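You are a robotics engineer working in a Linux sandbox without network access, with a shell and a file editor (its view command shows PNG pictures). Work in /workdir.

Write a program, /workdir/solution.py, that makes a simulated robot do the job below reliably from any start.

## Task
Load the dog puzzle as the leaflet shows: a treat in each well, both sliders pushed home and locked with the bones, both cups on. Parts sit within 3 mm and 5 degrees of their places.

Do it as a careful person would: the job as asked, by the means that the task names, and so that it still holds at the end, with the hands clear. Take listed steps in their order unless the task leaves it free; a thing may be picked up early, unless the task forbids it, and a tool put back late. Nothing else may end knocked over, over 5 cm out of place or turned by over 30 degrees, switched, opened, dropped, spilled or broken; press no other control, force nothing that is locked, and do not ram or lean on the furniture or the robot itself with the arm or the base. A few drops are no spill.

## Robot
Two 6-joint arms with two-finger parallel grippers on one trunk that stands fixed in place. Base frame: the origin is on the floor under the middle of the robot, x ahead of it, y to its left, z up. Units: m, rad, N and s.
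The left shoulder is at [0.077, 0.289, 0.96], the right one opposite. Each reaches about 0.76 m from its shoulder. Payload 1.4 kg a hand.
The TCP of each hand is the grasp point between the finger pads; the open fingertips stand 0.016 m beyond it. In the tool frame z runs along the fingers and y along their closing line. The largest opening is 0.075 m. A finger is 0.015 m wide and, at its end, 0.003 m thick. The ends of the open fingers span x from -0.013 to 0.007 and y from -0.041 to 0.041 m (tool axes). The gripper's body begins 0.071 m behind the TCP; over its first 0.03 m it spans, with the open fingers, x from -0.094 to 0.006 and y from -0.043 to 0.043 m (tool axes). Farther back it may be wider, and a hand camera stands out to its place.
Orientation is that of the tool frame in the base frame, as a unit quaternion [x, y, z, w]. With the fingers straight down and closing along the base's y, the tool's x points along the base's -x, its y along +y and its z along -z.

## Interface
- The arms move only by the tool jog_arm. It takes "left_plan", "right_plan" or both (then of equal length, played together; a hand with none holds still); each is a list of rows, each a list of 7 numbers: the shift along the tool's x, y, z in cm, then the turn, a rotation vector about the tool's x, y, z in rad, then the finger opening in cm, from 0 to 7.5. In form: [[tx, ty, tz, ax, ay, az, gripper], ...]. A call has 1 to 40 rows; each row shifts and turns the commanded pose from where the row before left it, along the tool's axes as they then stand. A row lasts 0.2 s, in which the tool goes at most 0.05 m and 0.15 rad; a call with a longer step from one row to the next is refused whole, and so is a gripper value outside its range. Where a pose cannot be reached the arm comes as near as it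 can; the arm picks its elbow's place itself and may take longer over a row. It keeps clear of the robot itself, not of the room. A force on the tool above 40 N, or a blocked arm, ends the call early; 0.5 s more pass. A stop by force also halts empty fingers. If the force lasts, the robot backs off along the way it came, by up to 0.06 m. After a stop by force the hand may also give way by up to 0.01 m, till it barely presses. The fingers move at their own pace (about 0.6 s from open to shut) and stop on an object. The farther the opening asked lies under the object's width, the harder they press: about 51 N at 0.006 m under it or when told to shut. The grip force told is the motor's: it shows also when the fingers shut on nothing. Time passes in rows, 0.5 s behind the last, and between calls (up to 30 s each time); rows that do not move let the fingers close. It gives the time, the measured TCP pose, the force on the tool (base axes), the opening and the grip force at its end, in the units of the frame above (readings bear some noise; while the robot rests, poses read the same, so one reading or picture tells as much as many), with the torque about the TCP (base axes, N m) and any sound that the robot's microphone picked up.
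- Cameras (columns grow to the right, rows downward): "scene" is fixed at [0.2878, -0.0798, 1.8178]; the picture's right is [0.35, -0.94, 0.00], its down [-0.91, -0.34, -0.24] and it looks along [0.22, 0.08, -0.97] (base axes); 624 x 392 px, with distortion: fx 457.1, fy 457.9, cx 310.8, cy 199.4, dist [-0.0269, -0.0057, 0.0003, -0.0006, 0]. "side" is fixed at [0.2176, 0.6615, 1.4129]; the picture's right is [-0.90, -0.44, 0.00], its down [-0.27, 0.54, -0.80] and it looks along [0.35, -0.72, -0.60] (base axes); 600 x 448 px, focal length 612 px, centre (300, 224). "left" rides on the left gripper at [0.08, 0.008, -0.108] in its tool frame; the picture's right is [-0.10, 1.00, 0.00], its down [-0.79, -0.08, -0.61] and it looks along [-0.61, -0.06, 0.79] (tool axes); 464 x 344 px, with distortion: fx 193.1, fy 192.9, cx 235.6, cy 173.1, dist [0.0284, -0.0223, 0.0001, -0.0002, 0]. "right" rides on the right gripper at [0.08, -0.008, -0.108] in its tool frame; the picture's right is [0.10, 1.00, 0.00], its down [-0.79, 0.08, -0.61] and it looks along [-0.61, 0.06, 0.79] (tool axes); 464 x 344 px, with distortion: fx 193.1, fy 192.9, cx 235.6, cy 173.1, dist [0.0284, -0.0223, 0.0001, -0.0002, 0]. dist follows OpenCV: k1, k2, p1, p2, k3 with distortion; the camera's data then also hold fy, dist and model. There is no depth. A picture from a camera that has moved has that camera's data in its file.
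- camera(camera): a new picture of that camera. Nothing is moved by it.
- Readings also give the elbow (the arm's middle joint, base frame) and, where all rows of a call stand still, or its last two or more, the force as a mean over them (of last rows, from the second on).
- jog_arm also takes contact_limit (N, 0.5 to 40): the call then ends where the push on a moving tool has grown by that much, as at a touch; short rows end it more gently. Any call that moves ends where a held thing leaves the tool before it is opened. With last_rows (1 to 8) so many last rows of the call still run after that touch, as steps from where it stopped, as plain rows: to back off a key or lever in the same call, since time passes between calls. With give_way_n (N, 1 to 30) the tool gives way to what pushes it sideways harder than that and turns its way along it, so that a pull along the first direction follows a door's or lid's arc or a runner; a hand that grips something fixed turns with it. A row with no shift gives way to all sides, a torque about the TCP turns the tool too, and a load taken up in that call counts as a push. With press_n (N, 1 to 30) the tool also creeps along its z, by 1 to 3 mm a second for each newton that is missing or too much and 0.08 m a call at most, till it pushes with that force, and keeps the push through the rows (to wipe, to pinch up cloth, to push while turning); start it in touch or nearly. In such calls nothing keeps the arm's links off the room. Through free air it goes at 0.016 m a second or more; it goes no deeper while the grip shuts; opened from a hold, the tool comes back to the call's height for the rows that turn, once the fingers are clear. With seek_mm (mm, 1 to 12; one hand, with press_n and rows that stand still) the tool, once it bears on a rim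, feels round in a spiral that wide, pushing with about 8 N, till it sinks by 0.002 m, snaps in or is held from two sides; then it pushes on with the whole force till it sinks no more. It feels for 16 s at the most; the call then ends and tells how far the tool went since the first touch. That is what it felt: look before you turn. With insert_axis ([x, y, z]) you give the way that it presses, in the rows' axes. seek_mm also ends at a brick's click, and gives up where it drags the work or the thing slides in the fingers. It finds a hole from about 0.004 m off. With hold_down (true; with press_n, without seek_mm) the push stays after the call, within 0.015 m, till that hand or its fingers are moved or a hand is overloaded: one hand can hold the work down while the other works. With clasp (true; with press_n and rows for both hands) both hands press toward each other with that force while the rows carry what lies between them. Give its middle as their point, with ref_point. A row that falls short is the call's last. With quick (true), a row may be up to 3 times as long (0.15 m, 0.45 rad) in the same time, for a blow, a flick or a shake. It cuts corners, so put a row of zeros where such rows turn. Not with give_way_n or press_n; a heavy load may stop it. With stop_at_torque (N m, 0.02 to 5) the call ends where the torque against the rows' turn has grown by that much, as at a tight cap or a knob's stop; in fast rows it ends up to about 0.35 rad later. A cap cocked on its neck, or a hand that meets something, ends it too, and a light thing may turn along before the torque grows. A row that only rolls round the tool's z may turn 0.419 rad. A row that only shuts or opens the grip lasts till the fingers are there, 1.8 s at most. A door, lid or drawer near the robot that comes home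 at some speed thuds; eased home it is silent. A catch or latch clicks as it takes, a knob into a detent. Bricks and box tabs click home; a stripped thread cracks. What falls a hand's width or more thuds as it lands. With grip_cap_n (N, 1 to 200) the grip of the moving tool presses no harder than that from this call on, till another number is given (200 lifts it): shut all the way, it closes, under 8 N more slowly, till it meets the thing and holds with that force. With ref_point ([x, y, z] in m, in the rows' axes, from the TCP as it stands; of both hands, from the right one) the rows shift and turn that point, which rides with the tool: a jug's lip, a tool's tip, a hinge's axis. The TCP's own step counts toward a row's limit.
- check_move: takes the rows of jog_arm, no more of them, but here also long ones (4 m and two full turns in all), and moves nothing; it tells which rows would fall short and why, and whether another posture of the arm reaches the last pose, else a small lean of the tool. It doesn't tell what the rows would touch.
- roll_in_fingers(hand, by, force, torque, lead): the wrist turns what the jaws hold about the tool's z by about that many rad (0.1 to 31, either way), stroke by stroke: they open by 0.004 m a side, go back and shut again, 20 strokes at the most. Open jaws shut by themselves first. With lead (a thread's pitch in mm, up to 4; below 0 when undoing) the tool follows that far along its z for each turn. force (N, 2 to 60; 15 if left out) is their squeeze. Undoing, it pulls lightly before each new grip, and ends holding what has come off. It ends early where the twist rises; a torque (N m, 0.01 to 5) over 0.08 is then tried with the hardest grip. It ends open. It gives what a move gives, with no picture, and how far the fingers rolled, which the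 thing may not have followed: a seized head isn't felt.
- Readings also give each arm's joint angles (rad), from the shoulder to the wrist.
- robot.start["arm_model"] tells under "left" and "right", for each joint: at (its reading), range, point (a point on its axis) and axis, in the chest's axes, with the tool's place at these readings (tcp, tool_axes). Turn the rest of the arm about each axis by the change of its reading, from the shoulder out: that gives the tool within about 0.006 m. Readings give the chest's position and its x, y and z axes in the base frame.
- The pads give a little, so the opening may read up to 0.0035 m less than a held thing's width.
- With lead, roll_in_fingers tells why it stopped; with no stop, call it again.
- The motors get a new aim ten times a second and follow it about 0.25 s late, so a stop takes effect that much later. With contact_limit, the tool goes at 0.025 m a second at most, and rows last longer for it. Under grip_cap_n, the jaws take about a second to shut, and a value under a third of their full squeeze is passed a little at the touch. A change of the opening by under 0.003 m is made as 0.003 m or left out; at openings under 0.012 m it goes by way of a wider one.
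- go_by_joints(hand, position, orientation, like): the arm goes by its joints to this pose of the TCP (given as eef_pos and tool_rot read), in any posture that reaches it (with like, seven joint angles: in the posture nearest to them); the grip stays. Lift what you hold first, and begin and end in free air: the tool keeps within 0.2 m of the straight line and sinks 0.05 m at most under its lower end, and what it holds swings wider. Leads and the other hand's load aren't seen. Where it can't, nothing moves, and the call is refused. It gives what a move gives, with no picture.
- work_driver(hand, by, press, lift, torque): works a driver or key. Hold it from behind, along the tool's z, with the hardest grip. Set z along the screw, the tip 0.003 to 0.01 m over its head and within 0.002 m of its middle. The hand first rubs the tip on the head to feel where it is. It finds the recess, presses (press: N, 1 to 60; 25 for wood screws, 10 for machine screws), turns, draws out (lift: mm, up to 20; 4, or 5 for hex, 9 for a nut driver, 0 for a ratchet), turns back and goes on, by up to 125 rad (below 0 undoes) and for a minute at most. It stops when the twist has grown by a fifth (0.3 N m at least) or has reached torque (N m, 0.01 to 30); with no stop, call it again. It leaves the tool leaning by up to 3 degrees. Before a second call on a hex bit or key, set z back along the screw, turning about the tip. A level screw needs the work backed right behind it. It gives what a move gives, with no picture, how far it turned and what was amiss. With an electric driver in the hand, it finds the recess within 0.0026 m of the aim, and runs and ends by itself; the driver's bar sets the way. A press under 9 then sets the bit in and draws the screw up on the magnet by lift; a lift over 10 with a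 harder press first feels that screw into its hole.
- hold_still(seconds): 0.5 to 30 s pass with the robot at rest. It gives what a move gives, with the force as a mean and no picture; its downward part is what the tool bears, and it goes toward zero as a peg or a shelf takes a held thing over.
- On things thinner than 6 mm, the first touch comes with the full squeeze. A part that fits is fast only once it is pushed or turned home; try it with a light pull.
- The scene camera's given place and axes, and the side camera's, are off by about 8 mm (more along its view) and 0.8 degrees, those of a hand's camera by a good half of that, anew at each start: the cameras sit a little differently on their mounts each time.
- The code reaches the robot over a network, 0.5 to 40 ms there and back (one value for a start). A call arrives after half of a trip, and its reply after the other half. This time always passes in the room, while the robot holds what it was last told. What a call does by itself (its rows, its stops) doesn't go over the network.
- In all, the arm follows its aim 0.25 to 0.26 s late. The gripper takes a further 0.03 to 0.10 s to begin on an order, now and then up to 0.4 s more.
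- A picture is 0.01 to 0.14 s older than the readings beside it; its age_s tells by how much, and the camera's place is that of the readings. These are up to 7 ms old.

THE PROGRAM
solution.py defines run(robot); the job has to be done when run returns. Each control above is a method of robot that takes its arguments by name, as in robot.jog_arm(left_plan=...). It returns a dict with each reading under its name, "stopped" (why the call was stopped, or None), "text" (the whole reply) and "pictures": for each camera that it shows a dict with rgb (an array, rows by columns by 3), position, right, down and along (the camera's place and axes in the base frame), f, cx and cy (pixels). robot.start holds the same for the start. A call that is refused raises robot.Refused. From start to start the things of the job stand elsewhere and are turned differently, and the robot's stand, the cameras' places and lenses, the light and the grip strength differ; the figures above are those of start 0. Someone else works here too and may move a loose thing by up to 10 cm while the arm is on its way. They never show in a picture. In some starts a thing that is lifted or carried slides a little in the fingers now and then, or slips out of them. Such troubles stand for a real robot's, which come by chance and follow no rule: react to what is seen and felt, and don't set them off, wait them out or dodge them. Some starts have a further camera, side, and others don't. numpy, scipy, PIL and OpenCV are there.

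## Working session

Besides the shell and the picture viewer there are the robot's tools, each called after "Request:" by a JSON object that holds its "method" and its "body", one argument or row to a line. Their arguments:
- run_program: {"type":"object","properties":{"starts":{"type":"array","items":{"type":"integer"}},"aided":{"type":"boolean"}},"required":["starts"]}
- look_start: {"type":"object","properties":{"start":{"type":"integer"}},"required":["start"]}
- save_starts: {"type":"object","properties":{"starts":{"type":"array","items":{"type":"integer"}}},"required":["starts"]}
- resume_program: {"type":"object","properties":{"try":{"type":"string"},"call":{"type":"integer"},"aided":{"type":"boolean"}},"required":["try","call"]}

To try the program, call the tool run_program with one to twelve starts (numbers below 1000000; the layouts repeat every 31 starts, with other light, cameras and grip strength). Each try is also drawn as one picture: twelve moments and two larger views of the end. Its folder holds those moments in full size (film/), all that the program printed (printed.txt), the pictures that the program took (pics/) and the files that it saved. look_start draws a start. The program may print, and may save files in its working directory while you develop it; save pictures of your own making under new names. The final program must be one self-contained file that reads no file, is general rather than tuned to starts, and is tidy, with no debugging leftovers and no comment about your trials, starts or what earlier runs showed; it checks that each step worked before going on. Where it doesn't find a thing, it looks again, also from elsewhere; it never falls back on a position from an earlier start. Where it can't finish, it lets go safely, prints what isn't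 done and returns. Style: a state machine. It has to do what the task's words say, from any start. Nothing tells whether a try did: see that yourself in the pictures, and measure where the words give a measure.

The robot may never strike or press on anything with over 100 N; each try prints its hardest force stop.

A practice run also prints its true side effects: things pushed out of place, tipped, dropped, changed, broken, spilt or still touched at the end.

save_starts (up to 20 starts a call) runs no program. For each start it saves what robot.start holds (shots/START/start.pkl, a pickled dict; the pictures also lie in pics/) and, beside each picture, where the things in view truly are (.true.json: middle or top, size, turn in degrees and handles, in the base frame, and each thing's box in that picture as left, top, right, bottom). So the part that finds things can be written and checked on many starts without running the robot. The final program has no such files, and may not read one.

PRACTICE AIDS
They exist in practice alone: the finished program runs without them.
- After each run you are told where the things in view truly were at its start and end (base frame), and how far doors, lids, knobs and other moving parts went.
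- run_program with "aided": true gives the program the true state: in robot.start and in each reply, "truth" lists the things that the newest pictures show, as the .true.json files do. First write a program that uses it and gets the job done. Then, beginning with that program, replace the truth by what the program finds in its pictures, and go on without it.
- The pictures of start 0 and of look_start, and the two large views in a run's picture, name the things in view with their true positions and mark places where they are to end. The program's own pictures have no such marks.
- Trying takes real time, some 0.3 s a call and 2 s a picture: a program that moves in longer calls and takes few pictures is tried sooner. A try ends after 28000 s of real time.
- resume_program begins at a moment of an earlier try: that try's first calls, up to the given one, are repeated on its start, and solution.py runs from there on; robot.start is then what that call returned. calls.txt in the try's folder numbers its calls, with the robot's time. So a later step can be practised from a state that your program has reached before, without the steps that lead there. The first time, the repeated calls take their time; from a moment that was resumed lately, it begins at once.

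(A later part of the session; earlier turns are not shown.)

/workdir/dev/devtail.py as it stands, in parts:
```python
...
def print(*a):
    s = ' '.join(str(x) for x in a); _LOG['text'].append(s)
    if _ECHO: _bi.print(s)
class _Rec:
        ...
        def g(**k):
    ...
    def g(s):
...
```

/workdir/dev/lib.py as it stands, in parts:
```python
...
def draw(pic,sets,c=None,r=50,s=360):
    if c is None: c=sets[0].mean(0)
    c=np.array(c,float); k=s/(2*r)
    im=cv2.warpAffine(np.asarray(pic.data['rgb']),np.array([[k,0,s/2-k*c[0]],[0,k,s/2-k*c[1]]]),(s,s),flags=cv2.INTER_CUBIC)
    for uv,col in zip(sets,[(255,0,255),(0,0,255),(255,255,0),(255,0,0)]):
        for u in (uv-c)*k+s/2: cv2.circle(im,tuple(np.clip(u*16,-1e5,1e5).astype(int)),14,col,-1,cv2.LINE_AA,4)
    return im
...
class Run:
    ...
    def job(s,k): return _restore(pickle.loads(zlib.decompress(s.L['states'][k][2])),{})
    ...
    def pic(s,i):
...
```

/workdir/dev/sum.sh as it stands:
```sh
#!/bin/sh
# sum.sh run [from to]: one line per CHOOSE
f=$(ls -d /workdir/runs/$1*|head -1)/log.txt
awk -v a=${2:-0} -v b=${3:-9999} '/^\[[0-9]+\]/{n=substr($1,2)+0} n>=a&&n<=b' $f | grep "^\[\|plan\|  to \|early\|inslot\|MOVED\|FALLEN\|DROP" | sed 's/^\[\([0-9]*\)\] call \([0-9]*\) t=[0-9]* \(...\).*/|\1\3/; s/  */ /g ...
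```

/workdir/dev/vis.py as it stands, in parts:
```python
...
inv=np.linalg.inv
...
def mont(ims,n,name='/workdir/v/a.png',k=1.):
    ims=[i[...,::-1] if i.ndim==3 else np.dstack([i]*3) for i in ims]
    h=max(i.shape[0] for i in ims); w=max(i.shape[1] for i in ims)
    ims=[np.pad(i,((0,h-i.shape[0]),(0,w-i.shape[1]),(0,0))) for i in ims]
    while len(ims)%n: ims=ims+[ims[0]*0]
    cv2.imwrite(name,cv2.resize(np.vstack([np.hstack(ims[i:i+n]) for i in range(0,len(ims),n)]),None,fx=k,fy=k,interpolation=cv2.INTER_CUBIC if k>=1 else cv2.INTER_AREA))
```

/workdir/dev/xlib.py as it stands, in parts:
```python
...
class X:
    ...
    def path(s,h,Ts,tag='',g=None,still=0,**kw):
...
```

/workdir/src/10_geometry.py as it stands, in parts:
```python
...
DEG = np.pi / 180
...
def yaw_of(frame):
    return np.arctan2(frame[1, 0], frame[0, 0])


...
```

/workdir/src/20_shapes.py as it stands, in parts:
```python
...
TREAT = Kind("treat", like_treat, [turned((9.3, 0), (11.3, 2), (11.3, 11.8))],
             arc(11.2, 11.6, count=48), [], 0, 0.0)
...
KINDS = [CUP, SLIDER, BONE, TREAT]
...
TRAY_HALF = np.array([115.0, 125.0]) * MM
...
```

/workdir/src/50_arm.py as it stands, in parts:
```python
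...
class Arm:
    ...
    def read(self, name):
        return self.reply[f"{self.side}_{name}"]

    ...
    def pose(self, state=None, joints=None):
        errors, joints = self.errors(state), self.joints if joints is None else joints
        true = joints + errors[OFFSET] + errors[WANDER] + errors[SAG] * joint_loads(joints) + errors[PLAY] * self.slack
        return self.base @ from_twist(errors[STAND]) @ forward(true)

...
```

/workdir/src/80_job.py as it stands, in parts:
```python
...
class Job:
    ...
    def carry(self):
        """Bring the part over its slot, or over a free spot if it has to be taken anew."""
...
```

```bash
cd /workdir && cat src/30_picture.py src/40_finders.py; cat dev/lib.py
```

```text
# ---------------------------------------------------------------- pictures

LIKELY, SURE = 0.22, 0.5        # merits of a fit


class Picture:
    """One picture with its lens. Poses called `seen` are given in the camera's frame."""

    def __init__(self, data):
        self.data = data
        self.rgb = cv2.GaussianBlur(np.asarray(data["rgb"], np.float32), (0, 0), 0.6)
        self.size = np.array(self.rgb.shape[1::-1])
        self.focal = np.array([data["f"], data.get("fy", data["f"])])
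        self.centre = np.array([data["cx"], data["cy"]])
        self.dist = np.array(data.get("dist", np.zeros(5)), float)
        axes = np.c_[data["right"], data["down"], data["along"]]
        self.told = pose(squared(axes), data["position"])
        self.camera = self.told
        self.blockers = []          # the gripper's pieces, as planes
        self.board = None           # the board's pose, where it may hide things

    def project(self, points):
        xy = points[..., :2] / np.maximum(points[..., 2:], 0.005)
        x, y = xy[..., 0], xy[..., 1]
        k1, k2, p1, p2, k3 = self.dist
        r2 = np.minimum(x * x + y * y, 2.6)
        radial = 1 + r2 * (k1 + r2 * (k2 + r2 * k3))
        bent = np.stack([x * radial + 2 * p1 * x * y + p2 * (r2 + 2 * x * x),
                         y * radial + 2 * p2 * x * y + p1 * (r2 + 2 * y * y)], -1)
        return bent * self.focal + self.centre

    def sample(self, pixels, image=None):
        pixels = np.asarray(pixels, np.float32)
        return cv2.remap(self.rgb if image is None else image, pixels[..., 0], pixels[..., 1],
                         cv2.INTER_CUBIC, borderMode=cv2.BORDER_REPLICATE)

    def shows(self, points, others=()):
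        """Which points (camera frame) lie in the picture, behind neither the gripper nor other bodies."""
        pixels = self.project(points)
        good = (points[:, 2] > 0.03) & (pixels > 3).all(1) & (pixels < self.size - 4).all(1)
        for planes in [*self.blockers, *others]:
            good[good] = ~hides(planes, np.zeros(3), points[good], 1.0 * MM)
        if self.board is not None:
            local = inv(self.board) @ self.camera
            good[good] = ~board_hides(local[:3, 3], carry(local, points[good]))
        return good

    def from_above(self, middle, half, z, cell):
        """The picture laid on the level plane at height z: colours, what is valid, and the places."""
        xs, ys = (np.arange(-round(h / cell), round(h / cell) + 1) * cell + m for m, h in zip(middle, half))
        places = np.stack(np.meshgrid(xs, ys, [z]), -1)[:, :, 0]
        points = carry(inv(self.camera), places)
        coarse = points[::3, ::3]
        valid = self.shows(coarse.reshape(-1, 3)).reshape(coarse.shape[:2])
        valid = cv2.erode(valid.astype(np.uint8), np.ones((2, 2))).repeat(3, 0).repeat(3, 1)
        return self.sample(self.project(points)), valid[:len(ys), :len(xs)] > 0, places

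    def clarity(self, pixels, normals):
        """How plainly the picture has edges across these normals: near 1 on a real outline, near 0 on a pattern."""
        steps = np.stack([normals, -normals, normals[:, ::-1] * (1, -1), normals[:, ::-1] * (-1, 1)], 1)
        level = np.log(np.maximum(self.sample(pixels[:, None] + steps), 0) + 15)
        across, along = (((level[:, k] - level[:, k + 1]) ** 2).sum(-1) for k in (0, 2))
        return float(np.mean((across - along) / (across + along + 0.12 ** 2)))

    def find_edges(self, pixels, normals, reach, judge):
        """Look along each normal for the best edge; give its place and whether there is one.

        judge(inner, outer, step) rates the colours on the two sides of each possible edge.
        """
        along = np.arange(-reach - 2, reach + 2.01, 0.5)
        colours = self.sample(pixels[:, None] + normals[:, None] * along[:, None])
        step = colours[:, 5:-3] - colours[:, 3:-5]
        strength, fitness = judge(colours[:, :-8], colours[:, 8:], step)
        peak = np.zeros(strength.shape, bool)
        peak[:, 1:-1] = (strength[:, 1:-1] >= strength[:, 2:]) & (strength[:, 1:-1] > strength[:, :-2])
        along = along[4:-4]
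        score = np.sqrt(np.maximum(strength, 0)) * fitness * peak * np.exp(-0.7 * (along / reach) ** 2)
        rows, best = np.arange(len(pixels)), np.clip(score.argmax(1), 1, len(along) - 2)
        before, at, after = (strength[rows, best + k] for k in (-1, 0, 1))
        offset = along[best] + 0.25 * np.clip((before - after) / np.minimum(before - 2 * at + after, -1e-6), -1, 1)
        return pixels + normals * offset[:, None], (score[rows, best] > 0.5) & (at > 2.5)


@dataclass
class Fit:
    seen: np.ndarray
    agree: int = 0              # edge points that lie on the model
    share: float = 0.0          # their share of the points that should show
    clarity: float = 0.0
    anchor: np.ndarray = None   # the frame in which the information is given
    information: np.ndarray = None

    @property
    def merit(self):
        return self.share * self.clarity if self.agree >= 14 else 0.0


def best_fit(fits):
    """The best of some fits, which are made only till one is beyond doubt."""
    best = next(fits)
    while best.merit < SURE and (fit := next(fits, None)):
        best = max(best, fit, key=lambda fit: fit.merit)
    return best


def fit_edges(picture, seen, outline, reaches, sigma, anchor=None, prior=None):
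    """Move a model till its outline lies on the picture's edges.

    outline(seen) gives model points, their normals in the picture and a judge for find_edges.
    The pose stays near `prior` by `sigma` (3 turns, 3 shifts) in the frame `anchor`.
    """
    prior = seen if prior is None else prior
    anchor = prior if anchor is None else anchor
    base = inv(anchor) @ prior
    twist = to_twist(inv(anchor) @ seen @ inv(base))
    stiffness = np.diag(1 / np.square(sigma))
    for reach in reaches:
        points, all_normals, judge = outline(seen)
        if len(points) < 8:
            return Fit(seen)
        edges, found = picture.find_edges(picture.project(carry(seen, points)), all_normals, reach, judge)
        local, edges, normals = carry(base, points[found]), edges[found], all_normals[found]
        for _ in range(4):
            arms = local @ rot(twist[:3]).T
            placed = carry(anchor, arms + twist[3:])
            pixels = picture.project(placed)
            miss = ((pixels - edges) * normals).sum(1)
            slope = np.stack([((picture.project(placed + 1e-6 * axis) - pixels) * normals).sum(1)
                              for axis in anchor[:3, :3].T], 1) / 1e-6
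            jacobian = np.c_[np.cross(arms, slope), slope]
            weight = 1 / (1 + (miss / (0.4 * reach)) ** 2) ** 2 / (0.4 * reach) ** 2
            information = jacobian.T @ (jacobian * weight[:, None])
            change = -np.linalg.solve(information + stiffness, jacobian.T @ (weight * miss) + stiffness @ twist)
            twist = np.r_[rotvec(rot(change[:3]) @ rot(twist[:3])), twist[3:] + change[3:]]
        seen = anchor @ from_twist(twist) @ base
    agree = int((np.abs(miss) < 0.8).sum())
    clarity = picture.clarity(picture.project(carry(seen, points)), all_normals)
    return Fit(seen, agree, agree / len(points), clarity, anchor, information)


def outward(picture, seen, points, tangents, away):
    """Normals in the picture of model edges, pointing to the side of `away`."""
    pixels = picture.project(carry(seen, points))
    run = picture.project(carry(seen, points + 1e-4 * tangents)) - pixels
    normals = unit(np.c_[run[:, 1], -run[:, 0]])
    side = ((picture.project(carry(seen, points + 1e-4 * away)) - pixels) * normals).sum(1)
    return normals * np.where(side < 0, -1, 1)[:, None]


def silhouette(picture, seen, pieces, others=()):
    """Model points that show on the outer outline of a body, with their normals in the picture."""
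    points, normals = contour(pieces, lambda points: picture.project(carry(seen, points)), 1.5)
    free = picture.shows(carry(seen, points), others)
    return points[free], normals[free]


# ---------------------------------------------------------------- finding the board, the fingers and the parts

def bodies(kind, seen):
    """The planes of a part's pieces in the camera's frame."""
    return [planes @ inv(seen) for planes in kind.planes]


def fit_board(picture, seen, reaches, sigma, others=(), anchor=None, prior=None):
    def outline(seen):
        points, away, sort = BOARD_EDGES[:, :3], BOARD_EDGES[:, 3:6], BOARD_EDGES[:, 6]
        eye = inv(seen)[:3, 3]
        keep = picture.shows(carry(seen, points), others) & ~board_hides(eye, points)
        points, away, sort = points[keep], away[keep], sort[keep, None]
        skyline = (sort == OUTER) & (((eye - points) * away).sum(1, keepdims=True) < 0)

        def judge(inner, outer, step):
            before, after = like_board(inner), like_board(outer)
            teal = step[..., 0] - step[..., 1:].mean(-1)
            fitness = np.where(sort == PAINT, after * (inner[..., 0] > 1.3 * outer[..., 0]),
                               before * np.where(skyline, 1 - after, after))
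            return np.where(skyline, teal, -step.mean(-1)), fitness

        return points, outward(picture, seen, points, np.cross(away, UP), away), judge

    return fit_edges(picture, seen, outline, reaches, sigma, anchor, prior)


def fit_fingers(picture, seen, opening):
    points, tangents, away = finger_outline(opening)

    def judge(inner, outer, step):
        a, b, light = chroma(inner)
        dark_grey = ramp(-np.hypot(a, b), -0.32, -0.17) * ramp(-light, -120, -80)
        return norm(step, axis=-1), dark_grey * ramp(norm(outer - inner, axis=-1), 8, 25)

    def outline(seen):
        return points, outward(picture, seen, points, tangents, away), judge

    return fit_edges(picture, seen, outline, (14, 10, 7, 5, 3, 2), [0.4 * DEG] * 3 + [5 * MM] * 3)


def on_outline(picture, seen, pieces, points):
    """Which of a body's points lie on its outer outline."""
    pixels = picture.project(carry(seen, points))
    within = np.zeros(len(points), bool)
    for piece in pieces:
        within |= inside_hull(ConvexHull(picture.project(carry(seen, piece))).equations, pixels, -1.2)
    return ~within


def fit_part(picture, kind, seen, reaches, sigma, anchor=None, prior=None, others=()):
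    def outline(seen):
        eye = inv(seen)[:3, 3]
        points, away = kind.rims[:, :3], kind.rims[:, 3:]
        keep = picture.shows(carry(seen, points), others) & (eye[2] > points[:, 2])
        for planes in kind.planes:
            keep &= ~hides(planes, eye, points + 0.6 * MM * (away + UP))
        keep &= ~on_outline(picture, seen, kind.pieces, points)
        points, away = points[keep], away[keep]
        outer_points, outer_normals = silhouette(picture, seen, kind.pieces, others)
        normals = np.vstack([outward(picture, seen, points, np.cross(away, UP), away), outer_normals])
        within = np.arange(len(normals))[:, None] < len(points)

        def judge(inner, outer, step):
            beyond = kind.like(outer)
            return norm(step, axis=-1), kind.like(inner) * np.where(within, 0.4 + 0.6 * beyond, 1 - 0.6 * beyond)

        return np.vstack([points, outer_points]), normals, judge

    return fit_edges(picture, seen, outline, reaches, sigma, anchor, prior)


def match_face(picture, kind, middle, half, floor, cell):
    """Rate every place round `middle` for a part. Gives the scores, the best yaws and the places."""
    rgb, valid, places = picture.from_above(middle, half, floor + kind.face[0, 2], cell)
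    level = np.log(np.maximum(rgb, 0) + 25)
    gx, gy = (cv2.Sobel(level, cv2.CV_32F, *order) / 8 for order in ((1, 0), (0, 1)))
    energy = (gx * gx + gy * gy).sum(-1) + (18 * cell) ** 2 + 0.012 ** 2
    directions = [(gx * gx - gy * gy).sum(-1) / energy * valid, 2 * (gx * gy).sum(-1) / energy * valid]
    colour = (kind.like(rgb) * valid).astype(np.float32)
    if colour.sum() * cell ** 2 < 0.5 * kind.foot ** 2:
        return 0 * colour, 0 * colour, places
    ray = places.mean((0, 1)) - picture.camera[:3, 3]
    radius = int(kind.radius / cell + 6 * MM / cell) + 1
    grid = np.stack(np.meshgrid(*[np.arange(-radius, radius + 1)] * 2), -1)
    scores = []
    yaws = np.arange(0, kind.period, 10 * DEG) if kind.period else np.zeros(1)
    for yaw in yaws:
        points, away = kind.face_seen(yaw, ray)
        offsets = grid[:, :, None] - points / cell
        near = np.prod(np.maximum(1 - np.abs(offsets), 0), -1) / len(points)
        angle = 2 * np.arctan2(away[:, 1], away[:, 0])
        edge = sum(cv2.filter2D(image, -1, (near @ wave(angle)).astype(np.float32))
                   for image, wave in zip(directions, (np.cos, np.sin)))
        nearest = norm(offsets, axis=-1).argmin(-1)
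        beyond = ((grid * cell - points[nearest]) * away[nearest]).sum(-1)
        inner, outer = (cv2.filter2D(colour, -1, (zone / max(zone.sum(), 1)).astype(np.float32))
                        for zone in (beyond < -1.5 * MM, (beyond > 2 * MM) & (beyond < 6 * MM)))
        scores.append(ramp(inner, 0.2, 0.6) * ((1 - kind.colour_weight) * edge + kind.colour_weight * (inner - outer)))
    return np.max(scores, 0), yaws[np.argmax(scores, 0)], places


def peaks(scores, yaws, places, floor, least, spacing):
    """The best matches as (score, pose), no two nearer than `spacing`."""
    scores, found = scores.copy(), []
    while scores.max() > least and len(found) < 8:
        best = np.unravel_index(scores.argmax(), scores.shape)
        found.append((float(scores[best]), flat(*places[best][:2], floor, yaws[best])))
        scores[norm(places - places[best], axis=-1) < spacing] = 0
    return found


def match_rectangle(mask, valid, places, half, cell):
    """The pose of the rectangle that a mask fills best, and how well."""
    image = ((2 * mask - 1) * valid).astype(np.float32)
    radius = int(norm(half) / cell) + 6
    grid = np.stack(np.meshgrid(*[np.arange(-radius, radius + 1) * cell] * 2), -1)

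    def rate(yaw):
        beyond = box_distance(grid @ rot([0, 0, yaw])[:2, :2], half, 15 * MM)
        inner, outer = (beyond < 0) & (beyond > -0.04), (beyond > 0) & (beyond < 0.012)
        scores = cv2.filter2D(image, -1, (0.7 * inner / inner.sum() - 0.3 * outer / outer.sum()).astype(np.float32))
        best = np.unravel_index(scores.argmax(), scores.shape)
        return float(scores[best]), yaw, tuple(places[best])

    _, yaw, _ = max(map(rate, np.arange(0, np.pi, 6 * DEG)))
    score, yaw, place = max(map(rate, yaw + np.arange(-4, 5) * DEG))
    return score, flat(*place, yaw)


def search_board(picture, middle, half, reaches, sigma, others=()):
    """Find the board anywhere in a region, whichever way round it lies."""
    rgb, valid, places = picture.from_above(middle, half, TABLE_Z + BOARD_HEIGHT, 4 * MM)
    _, rough = match_rectangle(like_board(rgb), valid, places, BOARD_HALF, 4 * MM)
    guesses = [inv(picture.camera) @ rough @ flat(0, 0, 0, turn) for turn in (0, np.pi)]
    return max((fit_board(picture, seen, reaches, sigma, others, seen) for seen in guesses),
               key=lambda fit: fit.agree)
import glob,pickle,sys,os,time
for _f in sorted(glob.glob('/workdir/src/*.py')): exec(compile(open(_f).read(),_f,'exec'))
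np.set_printoptions(linewidth=200,suppress=True,precision=2)
from vis import mont,pics
def shot(i): return pickle.load(open(f'/workdir/shots/{i}/start.pkl','rb'))
def draw(pic,sets,c=None,r=50,s=360):
    if c is None: c=sets[0].mean(0)
    c=np.array(c,float); k=s/(2*r)
    im=cv2.warpAffine(np.asarray(pic.data['rgb']),np.array([[k,0,s/2-k*c[0]],[0,k,s/2-k*c[1]]]),(s,s),flags=cv2.INTER_CUBIC)
    for uv,col in zip(sets,[(255,0,255),(0,0,255),(255,255,0),(255,0,0)]):
        for u in (uv-c)*k+s/2: cv2.circle(im,tuple(np.clip(u*16,-1e5,1e5).astype(int)),14,col,-1,cv2.LINE_AA,4)
    return im
import zlib
_t=open('/workdir/dev/devtail.py').read()
exec(_t[_t.index('def _restore'):_t.index('def _wrap_state')])
def U(o,h):
    s=-1 if h=='left' else 1; u=np.array(o[h+'_joint angles'])[[0,1,3,4,5,6]]; return np.array([s*u[0],u[1],u[2],u[3],s*(u[4]-np.pi/2),s*u[5]])
class Run:
    def __init__(s,name):
        s.dir=sorted(glob.glob(f'/workdir/runs/{name}*'))[0]; s.L=pickle.load(open(s.dir+'/log.pkl','rb')); s.calls=s.L['calls']; s.fits=s.L['fits']
        idx=[i for i,c in enumerate(s.calls) if c[0]=='camera']
        files=[f for f in sorted(glob.glob(s.dir+'/pics/*.png'),key=lambda f:int(os.path.basename(f).split('_')[0])) if not os.path.basename(f).startswith('000')]
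        s.files=dict(zip(idx,files[-len(idx):])); s.idx=idx
    def cam(s,i): return s.calls[i][1]['camera']
    def data(s,i):
        p=dict(s.calls[i][2]['pictures'][s.cam(i)]); p['rgb']=cv2.imread(s.files[i])[...,::-1].copy(); return p
    def job(s,k): return _restore(pickle.loads(zlib.decompress(s.L['states'][k][2])),{})
    def job_after(s,i): return s.job(next((k for k,x in enumerate(s.L['states']) if x[0]>i),len(s.L['states'])-1))
    def reply(s,i): return next(c[2] for c in s.calls[i::-1] if c[0]!='camera')
    def pic(s,i):
        p=Picture(s.data(i)); j=s.job_after(i); c=s.cam(i)
        if c in('left','right'):
            a=j.arms[c=='right']; a.joints=U(s.reply(i),c); p.camera=a.pose()@a.lens(); p.lens=a.lens()
            F=[f for f in s.fits if f[0]==i and f[1]!='fingers' and f[1]!='board']
            if F: p.camera=F[-1][6]
            p.blockers=[planes_of(x)@a.lens() for x in hand_pieces(s.reply(i)[c+'_opening'])]
        elif j.scene_camera is not None and c=='scene': p.camera=j.scene_camera
        return p
    def show(s,i,kinds=None,c=None,r=None,size=464,last=False):
        p=s.pic(i); K={k.name:k for k in KINDS}; sets=[]
        F=[f for f in s.fits if f[0]==i and f[1] in K and (kinds is None or f[1] in kinds)]
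        if last: F=F[-1:]
        for f in F:
            k=K[f[1]]; pts=np.vstack([k.rims[::2,:3],silhouette(p,f[3],k.pieces)[0][::3]]); sets.append((p.project(carry(f[3],pts)),f))
        if r: im=draw(p,[np.vstack([x for x,f in sets])] if sets else [],c if c is not None else sets[-1][0].mean(0) if sets else (235,190),r,size)
        else:
            im=p.data['rgb'].copy()
            for uv,f in sets:
                for u in uv: cv2.circle(im,tuple(np.clip(u*16,-1e5,1e5).astype(int)),8,(255,0,255),-1,cv2.LINE_AA,4)
                cv2.putText(im,f'{f[1][0]}{f[5]:.2f}',tuple(np.clip(uv.max(0),0,999).astype(int)),0,.35,(255,255,0))
        cv2.putText(im,f'{i}'+(f' {sets[-1][1][4]} {sets[-1][1][5]:.2f}' if r and sets else ''),(3,14),0,.5,(255,255,255),1,cv2.LINE_AA); return im
    def motions(s):
        out=[]; aim={}; base={h:shift(.06,y,.96) for h,y in(('left',.3),('right',-.3))}; q={}
        rd=U
        for i,(n,k,o) in enumerate(s.calls):
            if n=='go_by_joints':
                h=k['hand']; aim[h]=pose(Rotation.from_quat(k['orientation']).as_matrix(),k['position']); q[h]=rd(o,h)
            if n=='jog_arm':
                h='left' if 'left_plan' in k else 'right'
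                if h not in aim: continue
                A=[inverse(inv(base[h])@aim[h])]
                for r in k[h+'_plan']: aim[h]=aim[h]@from_twist(np.r_[r[3:6],np.array(r[:3])/100]); A.append(inverse(inv(base[h])@aim[h]))
                out.append((i,h,np.array(A),q[h],rd(o,h),o)); q[h]=rd(o,h)
                if o['stopped'] or 'press_n' in k: del aim[h]
        return out
def setpic(d):
    p=Picture({**d['data'],'rgb':cv2.imread(d['file'])[...,::-1].copy()}); p.camera=d['camera']; p.blockers=d['blockers']; return p
KN={k.name:k for k in KINDS}
def tpose(t): return flat(*t['centre'][:2],t['foot_top_z'][0],t['yaw']*DEG)
```

```bash
cd /workdir/dev && cat > r1.py <<'E'
from lib import *
import re
for d in sorted(glob.glob('/workdir/runs/0[12]*')):
    n=os.path.basename(d)
    if int(n[:3])<13 or not os.path.exists(d+'/log.pkl'): continue
    L=pickle.load(open(d+'/log.pkl','rb')); T=[]
    for c in L['calls']:
        if c[0]=='camera' and c[1]['camera']=='scene' and c[2].get('truth'): T.append(c[2]['truth'])
    if not T: continue
    a={t['name']:t for t in T[0]}; b={t['name']:t for t in T[-1]}; s=''
    for k in a:
        if k in b and not any(x in k for x in('treat','slider','bone','cup')):
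            m=norm(np.subtract(a[k]['centre'],b[k]['centre']))*1000; y=(b[k]['yaw']-a[k]['yaw']+90)%180-90
            if m>2 or abs(y)>1: s+=f' {k}:{m:.0f}mm/{y:.0f}'
    txt=open(d+'/log.txt').read()
    ops=re.findall(r'grip 0.0 -> ([\d.]+) F ([\d.]+)\n\[\d+\] call \d+ t=\d+ LIFT',txt)
    print(n,s,[o for o,f in ops if float(f)<12])
print(T[0])
E
python3 r1.py
```

```text
Traceback (most recent call last):
  File "/workdir/dev/r1.py", line 13, in <module>
    m=norm(np.subtract(a[k]['centre'],b[k]['centre']))*1000; y=(b[k]['yaw']-a[k]['yaw']+90)%180-90
                                                                ~~~~^^^^^^^
KeyError: 'yaw'
```

```bash
cd /workdir/dev && sed -i "s/b\[k\]\['yaw'\]-a\[k\]\['yaw'\]/b[k].get('yaw',0)-a[k].get('yaw',0)/; s/^print(T\[0\])/print([t for t in T[0] if not any(x in t['name'] for x in('treat','slider','bone','cup'))])/" r1.py; python3 r1.py
```

```text
013_start0  ['20.8', '20.5', '20.8', '21.1', '21.1', '21.1', '20.8', '21.1']
013_start14  dog puzzle board:66mm/25 ['21.1', '20.9', '20.6', '21.1', '21.1', '20.9']
013_start15  ['21.2', '20.9', '21.2', '20.9', '20.7', '20.7', '20.7']
013_start3  ['20.9', '20.9', '21.1', '21.1', '21.1', '20.9']
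013_start5  ['20.9', '21.1', '20.8', '21.4', '21.0']
013_start6  ['21.0', '20.8', '21.1', '20.8', '20.8', '20.8', '21.0']
013_start7  ['21.1', '21.1', '20.9', '21.1', '21.3', '20.9', '21.8', '20.9']
013_start9  ['21.5', '21.1', '21.1', '21.1', '21.5', '21.1']
014_start10  ['21.1', '21.1', '21.4', '20.8', '20.8']
014_start11  ['21.0', '20.6', '21.3', '21.0', '21.3']
014_start12  ['21.4', '20.8', '21.1', '21.8', '21.1', '21.1', '21.1', '20.8']
014_start13  dog puzzle board:18mm/7 ['21.1', '20.7', '21.1', '21.1', '21.1', '21.1', '21.1']
014_start16  ['21.2', '21.2', '20.8', '20.8', '21.2', '21.2', '21.2', '20.8']
014_start17  ['20.7', '21.1', '21.1', '21.1', '21.1', '20.4', '20.0']
014_start18  ['21.1', '21.1', '20.9', '21.3', '20.9', '20.9', '20.9']
014_start19  ['20.9', '20.9', '21.7', '20.5', '20.9', '21.3']
014_start20  small yellow t-shirt:4mm/0 ['21.3', '21.0', '21.3', '21.3', '21.3', '21.0', '21.0']
014_start21  ['21.3', '20.5', '21.7', '20.9']
014_start22  ['20.9', '20.9']
014_start8  ['21.1', '20.8', '20.5', '20.8', '20.5', '21.1']
018_start23  puzzle parts tray:12mm/-3 ['21.1', '21.5', '21.1', '21.5', '21.1', '21.1']
018_start24  ['21.0', '20.8', '21.0', '20.6', '21.0', '20.6', '21.2', '20.8']
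018_start25  puzzle parts tray:2mm/0 ['21.2', '21.2', '21.2', '20.9', '20.9', '21.2', '20.9', '21.2', '20.9']
019_start0  ['21.1', '20.8', '21.1', '21.1', '20.5', '21.1', '21.1']
019_start14  ['21.1', '21.1', '20.6', '21.1', '21.1', '21.1']
019_start2  ['21.2', '20.7', '20.7', '21.2', '20.9', '20.7', '21.2']
019_start20  ['21.3', '21.0', '21.3', '21.0', '20.8', '21.0', '21.0']
019_start22  ['20.9', '21.1', '20.9', '20.9', '21.1', '20.9', '20.7']
019_start26  ['21.3', '21.3', '21.3', '21.0', '21.0', '21.0']
019_start28  ['21.1', '21.1', '20.8', '20.5', '21.1', '20.8']
019_start29  ['21.1', '21.1', '21.1', '21.6', '21.1', '21.2']
019_start30  ['21.1', '20.7', '21.2', '21.1', '21.1', '21.1']
020_start0  ['21.1', '20.8', '21.1', '21.1', '20.8', '20.5', '21.1', '21.1', '20.8']
020_start20  dog puzzle board:109mm/-23 ['21.3', '21.3', '21.0', '21.0', '24.5', '21.0']
020_start26  ['20.8', '21.0', '21.0', '21.0', '20.8']
020_start43  ['20.8', '20.8', '20.8', '20.8', '20.8', '20.8']
020_start45  ['21.0', '21.0', '21.0', '21.0', '21.0', '20.7', '21.0', '21.0']
020_start48  ['21.1', '21.1', '21.1', '21.1', '20.8', '21.1']
020_start49  ['20.8', '20.8', '21.1', '21.3', '20.8', '20.8', '21.1']
020_start50  ['21.2', '20.9', '21.2', '20.7']
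020_start51  dog puzzle board:115mm/-23 ['20.8', '21.1', '21.1', '21.1', '21.1', '24.5', '20.8']
020_start53  ['21.1', '20.8', '21.1', '20.8', '20.8', '20.5', '21.1']
020_start57  ['21.8', '21.1', '21.1', '21.1', '20.7']
020_start62  ['21.1', '21.4', '21.1', '20.8', '20.8', '21.1']
[{'name': 'dog puzzle board', 'centre': [0.526, 0.186, 0.757], 'size': [0.296, 0.188, 0.034], 'yaw': -93.0, 'tilt': 0, 'foot_top_z': [0.74, 0.774]}, {'name': 'small yellow t-shirt', 'centre': [0.612, 0.541, 0.774], 'corners': [[0.636, 0.643, 0.742], [0.509, 0.466, 0.746], [0.592, 0.434, 0.753], [0.721, 0.531, 0.749]], 'top_z': 0.86, 'own_corners': [[0.612, 0.472, 0.742], [0.612, 0.529, 0.741], [0.706, 0.57, 0.741], [0.53, 0.482, 0.745]], 'lies_open': 0.21, 'neck': [0.617, 0.632, 0.741]}]
```

```bash
cd /workdir/dev && sh sum.sh 013_start14 | cut -c1-260 | grep -n "MOVED\|early\|: " | head; python3 - <<'E'
from lib import *
import re,collections
C=collections.defaultdict(list)
for d in sorted(glob.glob('/workdir/runs/0[12]*')):
    n=os.path.basename(d)
    if int(n[:3])<14 or not os.path.exists(d+'/log.txt'): continue
    kind=None;L=open(d+'/log.txt').read().split('\n')
    for i,l in enumerate(L):
        m=re.match(r'    plan \S+ \S+ ([a-z ]+) \[.*tilt (\S+) yaw \S+ w (\d+)',l)
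        if m: kind=(m[1],int(m[3]))
        m=re.match(r'    grip 0.0 -> ([\d.]+)',l)
        if m and 'LIFT' in L[i+1]: C[kind].append(float(m[1]))
for k,v in sorted(C.items()): print(k,len(v),np.percentile(v,[0,5,50,95,100]))
# large free-move errors
for d in sorted(glob.glob('/workdir/runs/0[12]*')):
    n=os.path.basename(d)
    if int(n[:3])<13 or not os.path.exists(d+'/log.txt'): continue
    st=None;out=[]
    for l in open(d+'/log.txt'):
        if l[0]=='[': st=l.split()[0]+l.split()[-1][:4]
        m=re.match(r'    move (.) to \[(.*?)\] err \[(.*?)\] (\S+)deg F \[(.*?)\]',l)
        if m:
            e=np.array(m[3].split(),float)
            if norm(e)>12 and 'PUSH' not in st: out.append(f'{st} {e} F{norm(eval(m[5])):.0f}')
    if out: print(n,len(out),'; '.join(out[:4]))
E
```

```text
1:|0SUR|1CAL BOARD MOVED 10 BOARD MOVED 5|2SUR
15:75CHO 2.4 L slider [584.7 245.8 766. ] t19 y-1 w 17 |76APP 2.2 L slider [582.8 246.4 767.7] t20 y-0 w 17 |77GRA LIF BOARD MOVED 11 CAR BOARD MOVED 7 to L slider CAR BOARD MOVED 7 to L slider CARcarry: stopped in row 11 (L hand): the held thing left the tool; t
16:84CHO 7.8 R slider [544.8 -115.2] t14 y30 w 17 |85APP BOARD MOVED 4 7.5 R slider [548.8 -112.7] t14 y30 w 17 |86GRA LIF CAR to [360 -20] SET REL
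17:91CHO 1.1 L slider [360.2 -19.7 740 ] t7 y-30 w 17 |92APP 0.5 L slider [360.3 -20.7 740 ] t7 y-30 w 17 |93GRA LIF CAR to L slider|96INSinsert: something is under the hand|97REC LIF CAR to L slider|100INSinsert: something is under the hand|101REC LIF CAR to L s
('bone', 24) 20 [22.  22.  22.2 23.2 23.3]
('bone', 45) 93 [42.9 43.  43.2 43.3 43.3]
('bone', 46) 1 [48.3 48.3 48.3 48.3 48.3]
('bone', 47) 5 [43.   43.06 48.   48.26 48.3 ]
('cup', 18) 96 [20.2 20.4 20.7 21.1 21.1]
('fallen bone', 24) 3 [22.3  22.31 22.4  22.58 22.6 ]
('fallen bone', 45) 5 [43.4  43.44 43.6  43.7  43.7 ]
('fallen cup', 52) 3 [50.   50.03 50.3  50.39 50.4 ]
('slider', 17) 105 [16.5 16.6 16.8 17.  17. ]
('treat', 23) 229 [20.   20.6  21.1  21.36 24.5 ]
013_start0 1 [136]INSE [ 1.8 -0.4 12.3] F6
013_start14 6 [78]LIFT [-20.8   5.5 -35.6] F10; [79]CARR [-17.7   4.3 -33.3] F11; [79]CARR [ -8.9  24.4 -30.5] F11; [80]CARR [ -4.9  -3.3 -31.6] F10
013_start9 3 [49]APPR [ 4.6  1.2 16.8] F5; [110]LIFT [-19.7  -2.9 -29.4] F1; [111]CARR [-10.9  -1.3 -26.9] F1
014_start11 1 [109]INSE [ 0.8  0.1 12. ] F5
014_start13 3 [29]INSE [ 44.4 -23.7  -9.5] F12; [31]LIFT [  0.9  -0.6 -32.9] F2; [32]CARR [  5.5  -3.3 -26.7] F1
014_start20 13 [137]APPR [ -3.5  -6.4 -12.6] F6; [141]RECO [10.6  4.6 21.6] F1; [148]RECO [11.1  5.4 22.3] F6; [152]RECO [ 8.6  5.6 17.9] F5
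018_start24 2 [118]LIFT [-16.2  -3.9 -28.1] F1; [118]LIFT [-20.1  -5.2 -25. ] F3
019_start20 10 [112]RECO [14.2 -1.5 47.4] F2; [116]RECO [17.1 -0.9 56.8] F8; [121]RECO [ 2.   0.5 15.5] F1; [125]RECO [ 7.1 -0.7 31.8] F10
019_start22 1 [104]INSE [ 2.9  3.8 11.4] F4
020_start20 4 [1]CALI [10.6 12.9 -8. ] F4; [41]CARR [ -1.2 -57.5   4.8] F11; [125]LIFT [-11.4  -1.5 -21. ] F32; [128]LIFT [-12.2  -3.6 -13.5] F10
020_start26 1 [121]INSE [ 2.7 -0.2 12. ] F5
020_start51 2 [1]CALI [12.1 13.7 -2.7] F5; [57]CARR [ -4.5 -64.3   8.3] F13
```

```bash
cd /workdir/dev && cat > r2.py <<'E'
from lib import *
import json
for n in ('020_start20','020_start51'):
    R=Run(n)
    for k in ((37,39) if '20_start20' in n else (53,55)):
        j=R.job(k); w=j.world
        print(w.tray[:3,3]*1000,yaw_of(w.tray)/DEG,[(t.kind.name,(carry(inv(w.tray),t.pose[:3,3])*1000).round(1)[:2].tolist()) for t in w.loose if t.kind is TREAT])
c=0
for i in range(31):
    for f in glob.glob(f'/workdir/shots/{i}/pics/*.true.json'):
        T=json.load(open(f)); T=T if isinstance(T,list) else T.get('things',T)
        t=[t for t in T if 'tray' in t['name']]
        if t: print(i,{k:v for k,v in t[0].items() if k in('centre','size','yaw','foot_top_z')}); break
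E
python3 r2.py
```

```text
[ 540. -125.  745.] 0.0 [('treat', [-78.3, -113.8])]
[ 540. -125.  745.] 0.0 [('treat', [-81.8, -116.7])]
[ 540. -125.  745.] 0.0 [('treat', [-77.8, -112.1])]
[ 540. -125.  745.] 0.0 [('treat', [-75.9, -113.4])]
0 {'centre': [0.555, -0.13, 0.746], 'size': [0.25, 0.23, 0.012], 'yaw': -90.0, 'foot_top_z': [0.74, 0.752]}
1 {'centre': [0.505, -0.13, 0.746], 'size': [0.25, 0.23, 0.012], 'yaw': -90.0, 'foot_top_z': [0.74, 0.752]}
2 {'centre': [0.505, -0.03, 0.746], 'size': [0.25, 0.23, 0.012], 'yaw': -90.0, 'foot_top_z': [0.74, 0.752]}
3 {'centre': [0.505, -0.13, 0.746], 'size': [0.25, 0.23, 0.012], 'yaw': -90.0, 'foot_top_z': [0.74, 0.752]}
4 {'centre': [0.505, -0.08, 0.746], 'size': [0.25, 0.23, 0.012], 'yaw': -90.0, 'foot_top_z': [0.74, 0.752]}
5 {'centre': [0.505, -0.08, 0.746], 'size': [0.25, 0.23, 0.012], 'yaw': -90.0, 'foot_top_z': [0.74, 0.752]}
6 {'centre': [0.505, -0.13, 0.746], 'size': [0.25, 0.23, 0.012], 'yaw': -90.0, 'foot_top_z': [0.74, 0.752]}
7 {'centre': [0.505, -0.13, 0.746], 'size': [0.25, 0.23, 0.012], 'yaw': -90.0, 'foot_top_z': [0.74, 0.752]}
8 {'centre': [0.505, -0.18, 0.746], 'size': [0.25, 0.23, 0.012], 'yaw': -90.0, 'foot_top_z': [0.74, 0.752]}
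9 {'centre': [0.505, -0.23, 0.746], 'size': [0.25, 0.23, 0.012], 'yaw': -90.0, 'foot_top_z': [0.74, 0.752]}
10 {'centre': [0.505, -0.03, 0.746], 'size': [0.25, 0.23, 0.012], 'yaw': -90.0, 'foot_top_z': [0.74, 0.752]}
11 {'centre': [0.505, -0.13, 0.746], 'size': [0.25, 0.23, 0.012], 'yaw': -90.0, 'foot_top_z': [0.74, 0.752]}
12 {'centre': [0.505, -0.13, 0.746], 'size': [0.25, 0.23, 0.012], 'yaw': -90.0, 'foot_top_z': [0.74, 0.752]}
13 {'centre': [0.505, -0.13, 0.746], 'size': [0.25, 0.23, 0.012], 'yaw': -90.0, 'foot_top_z': [0.74, 0.752]}
14 {'centre': [0.555, -0.18, 0.746], 'size': [0.25, 0.23, 0.012], 'yaw': -90.0, 'foot_top_z': [0.74, 0.752]}
15 {'centre': [0.505, -0.23, 0.746], 'size': [0.25, 0.23, 0.012], 'yaw': -90.0, 'foot_top_z': [0.74, 0.752]}
16 {'centre': [0.505, -0.08, 0.746], 'size': [0.25, 0.23, 0.012], 'yaw': -90.0, 'foot_top_z': [0.74, 0.752]}
17 {'centre': [0.505, -0.03, 0.746], 'size': [0.25, 0.23, 0.012], 'yaw': -90.0, 'foot_top_z': [0.74, 0.752]}
18 {'centre': [0.505, -0.03, 0.746], 'size': [0.25, 0.23, 0.012], 'yaw': -90.0, 'foot_top_z': [0.74, 0.752]}
19 {'centre': [0.505, -0.13, 0.746], 'size': [0.25, 0.23, 0.012], 'yaw': -90.0, 'foot_top_z': [0.74, 0.752]}
20 {'centre': [0.555, -0.13, 0.746], 'size': [0.25, 0.23, 0.012], 'yaw': -90.0, 'foot_top_z': [0.74, 0.752]}
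21 {'centre': [0.505, -0.08, 0.746], 'size': [0.25, 0.23, 0.012], 'yaw': -90.0, 'foot_top_z': [0.74, 0.752]}
22 {'centre': [0.505, -0.13, 0.746], 'size': [0.25, 0.23, 0.012], 'yaw': -90.0, 'foot_top_z': [0.74, 0.752]}
23 {'centre': [0.505, -0.18, 0.746], 'size': [0.25, 0.23, 0.012], 'yaw': -90.0, 'foot_top_z': [0.74, 0.752]}
24 {'centre': [0.505, -0.13, 0.746], 'size': [0.25, 0.23, 0.012], 'yaw': -90.0, 'foot_top_z': [0.74, 0.752]}
25 {'centre': [0.505, -0.13, 0.746], 'size': [0.25, 0.23, 0.012], 'yaw': -90.0, 'foot_top_z': [0.74, 0.752]}
26 {'centre': [0.555, -0.23, 0.746], 'size': [0.25, 0.23, 0.012], 'yaw': -90.0, 'foot_top_z': [0.74, 0.752]}
27 {'centre': [0.505, -0.18, 0.746], 'size': [0.25, 0.23, 0.012], 'yaw': -90.0, 'foot_top_z': [0.74, 0.752]}
28 {'centre': [0.505, -0.13, 0.746], 'size': [0.25, 0.23, 0.012], 'yaw': -90.0, 'foot_top_z': [0.74, 0.752]}
29 {'centre': [0.505, -0.13, 0.746], 'size': [0.25, 0.23, 0.012], 'yaw': -90.0, 'foot_top_z': [0.74, 0.752]}
30 {'centre': [0.505, -0.23, 0.746], 'size': [0.25, 0.23, 0.012], 'yaw': -90.0, 'foot_top_z': [0.74, 0.752]}
```

```bash
cd /workdir/dev && cat ../src/10_geometry.py | sed -n 1,153p | grep -v '^$' | sed -n 1,200p | grep -n "def \|^[A-Z]" ; cat p1.py; ls *.pkl; cat > r3.py <<'E'
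from lib import *
import json
for i in range(31):
    T={}
    for f in glob.glob(f'/workdir/shots/{i}/pics/*.true.json'):
        X=json.load(open(f)); X=X if isinstance(X,list) else X.get('things',X)
        for t in X: T[t['name'],tuple(t['centre'])]=t
    tr=next(t for t in T.values() if 'tray' in t['name']); out=[]
    for t in T.values():
        k=next((k for k in KINDS if k.name in t['name']),None)
        if k is None: continue
        d=np.abs(np.subtract(t['centre'],tr['centre'])[:2]); g=(TRAY_HALF-d)*1000
        if k is TREAT and abs(g.min())<32: out.append(g.round().astype(int).tolist())
    print(i,out,end='; ')
E
python3 r3.py; python3 - <<'E'
from lib import *
R=Run('020_start20'); p=R.pic(143)
a=[draw(p,[],(225,135),45,450),draw(R.pic(135),[],(235,110),45,450),draw(R.pic(156),[],(240,85),45,450)]
mont(a,3)
E
```

```text
11:MM = 0.001
12:DEG = np.pi / 180
13:UP = np.array([0.0, 0.0, 1.0])
14:TABLE_Z = 0.740
16:def rot(vector):
18:def rotvec(matrix):
20:def about(axis, angle):
28:def pose(matrix=np.eye(3), place=(0, 0, 0)):
32:def shift(*place):
34:def flat(x, y, z, yaw=0.0):
36:def from_twist(twist):
39:def to_twist(frame):
41:def raised(frame, height):
43:def between(start, end, share):
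46:def apart(a, b):
49:def carry(frame, points):
51:def squared(matrix):
55:def unit(vectors):
57:def yaw_of(frame):
59:def tilt_of(frame):
61:def wrap(angle, period=2 * np.pi):
63:def ramp(value, low, high):
65:def box_distance(points, half, corner=0.0):
68:def prism_distance(beside, above):
71:def inside_hull(planes, points, margin=0.0):
73:def hides(planes, eye, points, margin=0.0):
81:def contour(pieces, project, spacing):
from lib import *
sys.path.insert(0,'..'); os.chdir('..')
from tab import truth
N={'liver treat':TREAT,'puzzle slider':SLIDER,'locking bone':BONE,'puzzle cup':CUP}
class FR: pass
SV=pickle.load(open('dev/surveys.pkl','rb'))
for i in map(int,sys.argv[1:]):
    r=FR(); r.start=shot(i); J=Job(r); T=truth(i); W=J.world
    for t in T:
        P=flat(*t['centre'][:2],t['foot_top_z'][0],t['yaw']*DEG) if 'foot_top_z' in t else None
        if t['name']=='dog puzzle board': J.belief.put_board(P)
        if t['name'] in N: W.loose.append(Thing(N[t['name']],P))
    d,cam,B,_=SV[i]; pp=Picture(d); pp.camera=J.belief.board()@inv(B)@cam; W.map_table(pp)
    t=[t for t in T if 'tray' in t['name']][0]; W.tray=flat(*t['centre'][:2],.74,t['yaw']*DEG+np.pi/2)
    s=f'{i}: '; t0=time.time()
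    while J.open_slots() and len(s)<400:
        k=J.open_slots()[0].kind
        if not any(x.kind is k for x in W.loose): J.open_slots()[0].done=True; continue
        st=J.choose(); p=J.plan; G=p.thing.pose@p.grasp; k=p.thing.kind
        s+=f"{k.name[0]}{p.arm.side[0].upper()}{slant_of(G)/DEG:.0f}"+(f"w{p.width*1000:.0f}" if k is BONE else '')+f"({p.cost:.0f})"
        if st is not State.APPROACH: s+='FAIL'; break
        W.loose.remove(p.thing); opts=[]
        for b in J.berths(k,p.aside):
            fr=b.frame@pose(about(2,YAWS)); c=b.costs+berth_costs(W,p.arm,b,fr@p.grasp,hand_points(p.width+HOLDS[k].release)); opts.append((c.min(),b.slot,fr[c.argmin()]))
        c,sl,fr=min(opts,key=lambda o:o[0])
        if sl is None: p.thing.pose=fr; W.loose.append(p.thing); s+='!' if p.aside else '>'; J.visits[State.SET_DOWN]+=1
        else: sl.done=True; sl.part=sl.home; s+=' '; J.visits.clear()
    print(s,f'{time.time()-t0:.0f}s',flush=True)
set.pkl
surveys.pkl
0 [[-12, 18]]; 1 [[21, 108]]; 2 []; 3 [[16, 55], [59, 18]]; 4 [[17, 36], [-16, 110]]; 5 [[15, 111]]; 6 []; 7 [[-16, 27]]; 8 []; 9 [[32, 90]]; 10 []; 11 [[23, 34], [22, 105]]; 12 [[15, 31]]; 13 [[23, 42], [26, 45]]; 14 [[16, 60]]; 15 []; 16 [[24, 62], [15, 98]]; 17 []; 18 [[16, 56], [23, 90]]; 19 []; 20 [[44, 20]]; 21 [[20, 51]]; 22 [[19, 113], [-18, 10]]; 23 [[15, 107], [17, 90], [-16, 32]]; 24 [[-16, 2]]; 25 [[18, 48], [16, 93]]; 26 [[22, 57]]; 27 [[22, 59], [15, 28]]; 28 []; 29 [[-19, 112]]; 30 [[21, 102], [-31, 96]]; 
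```

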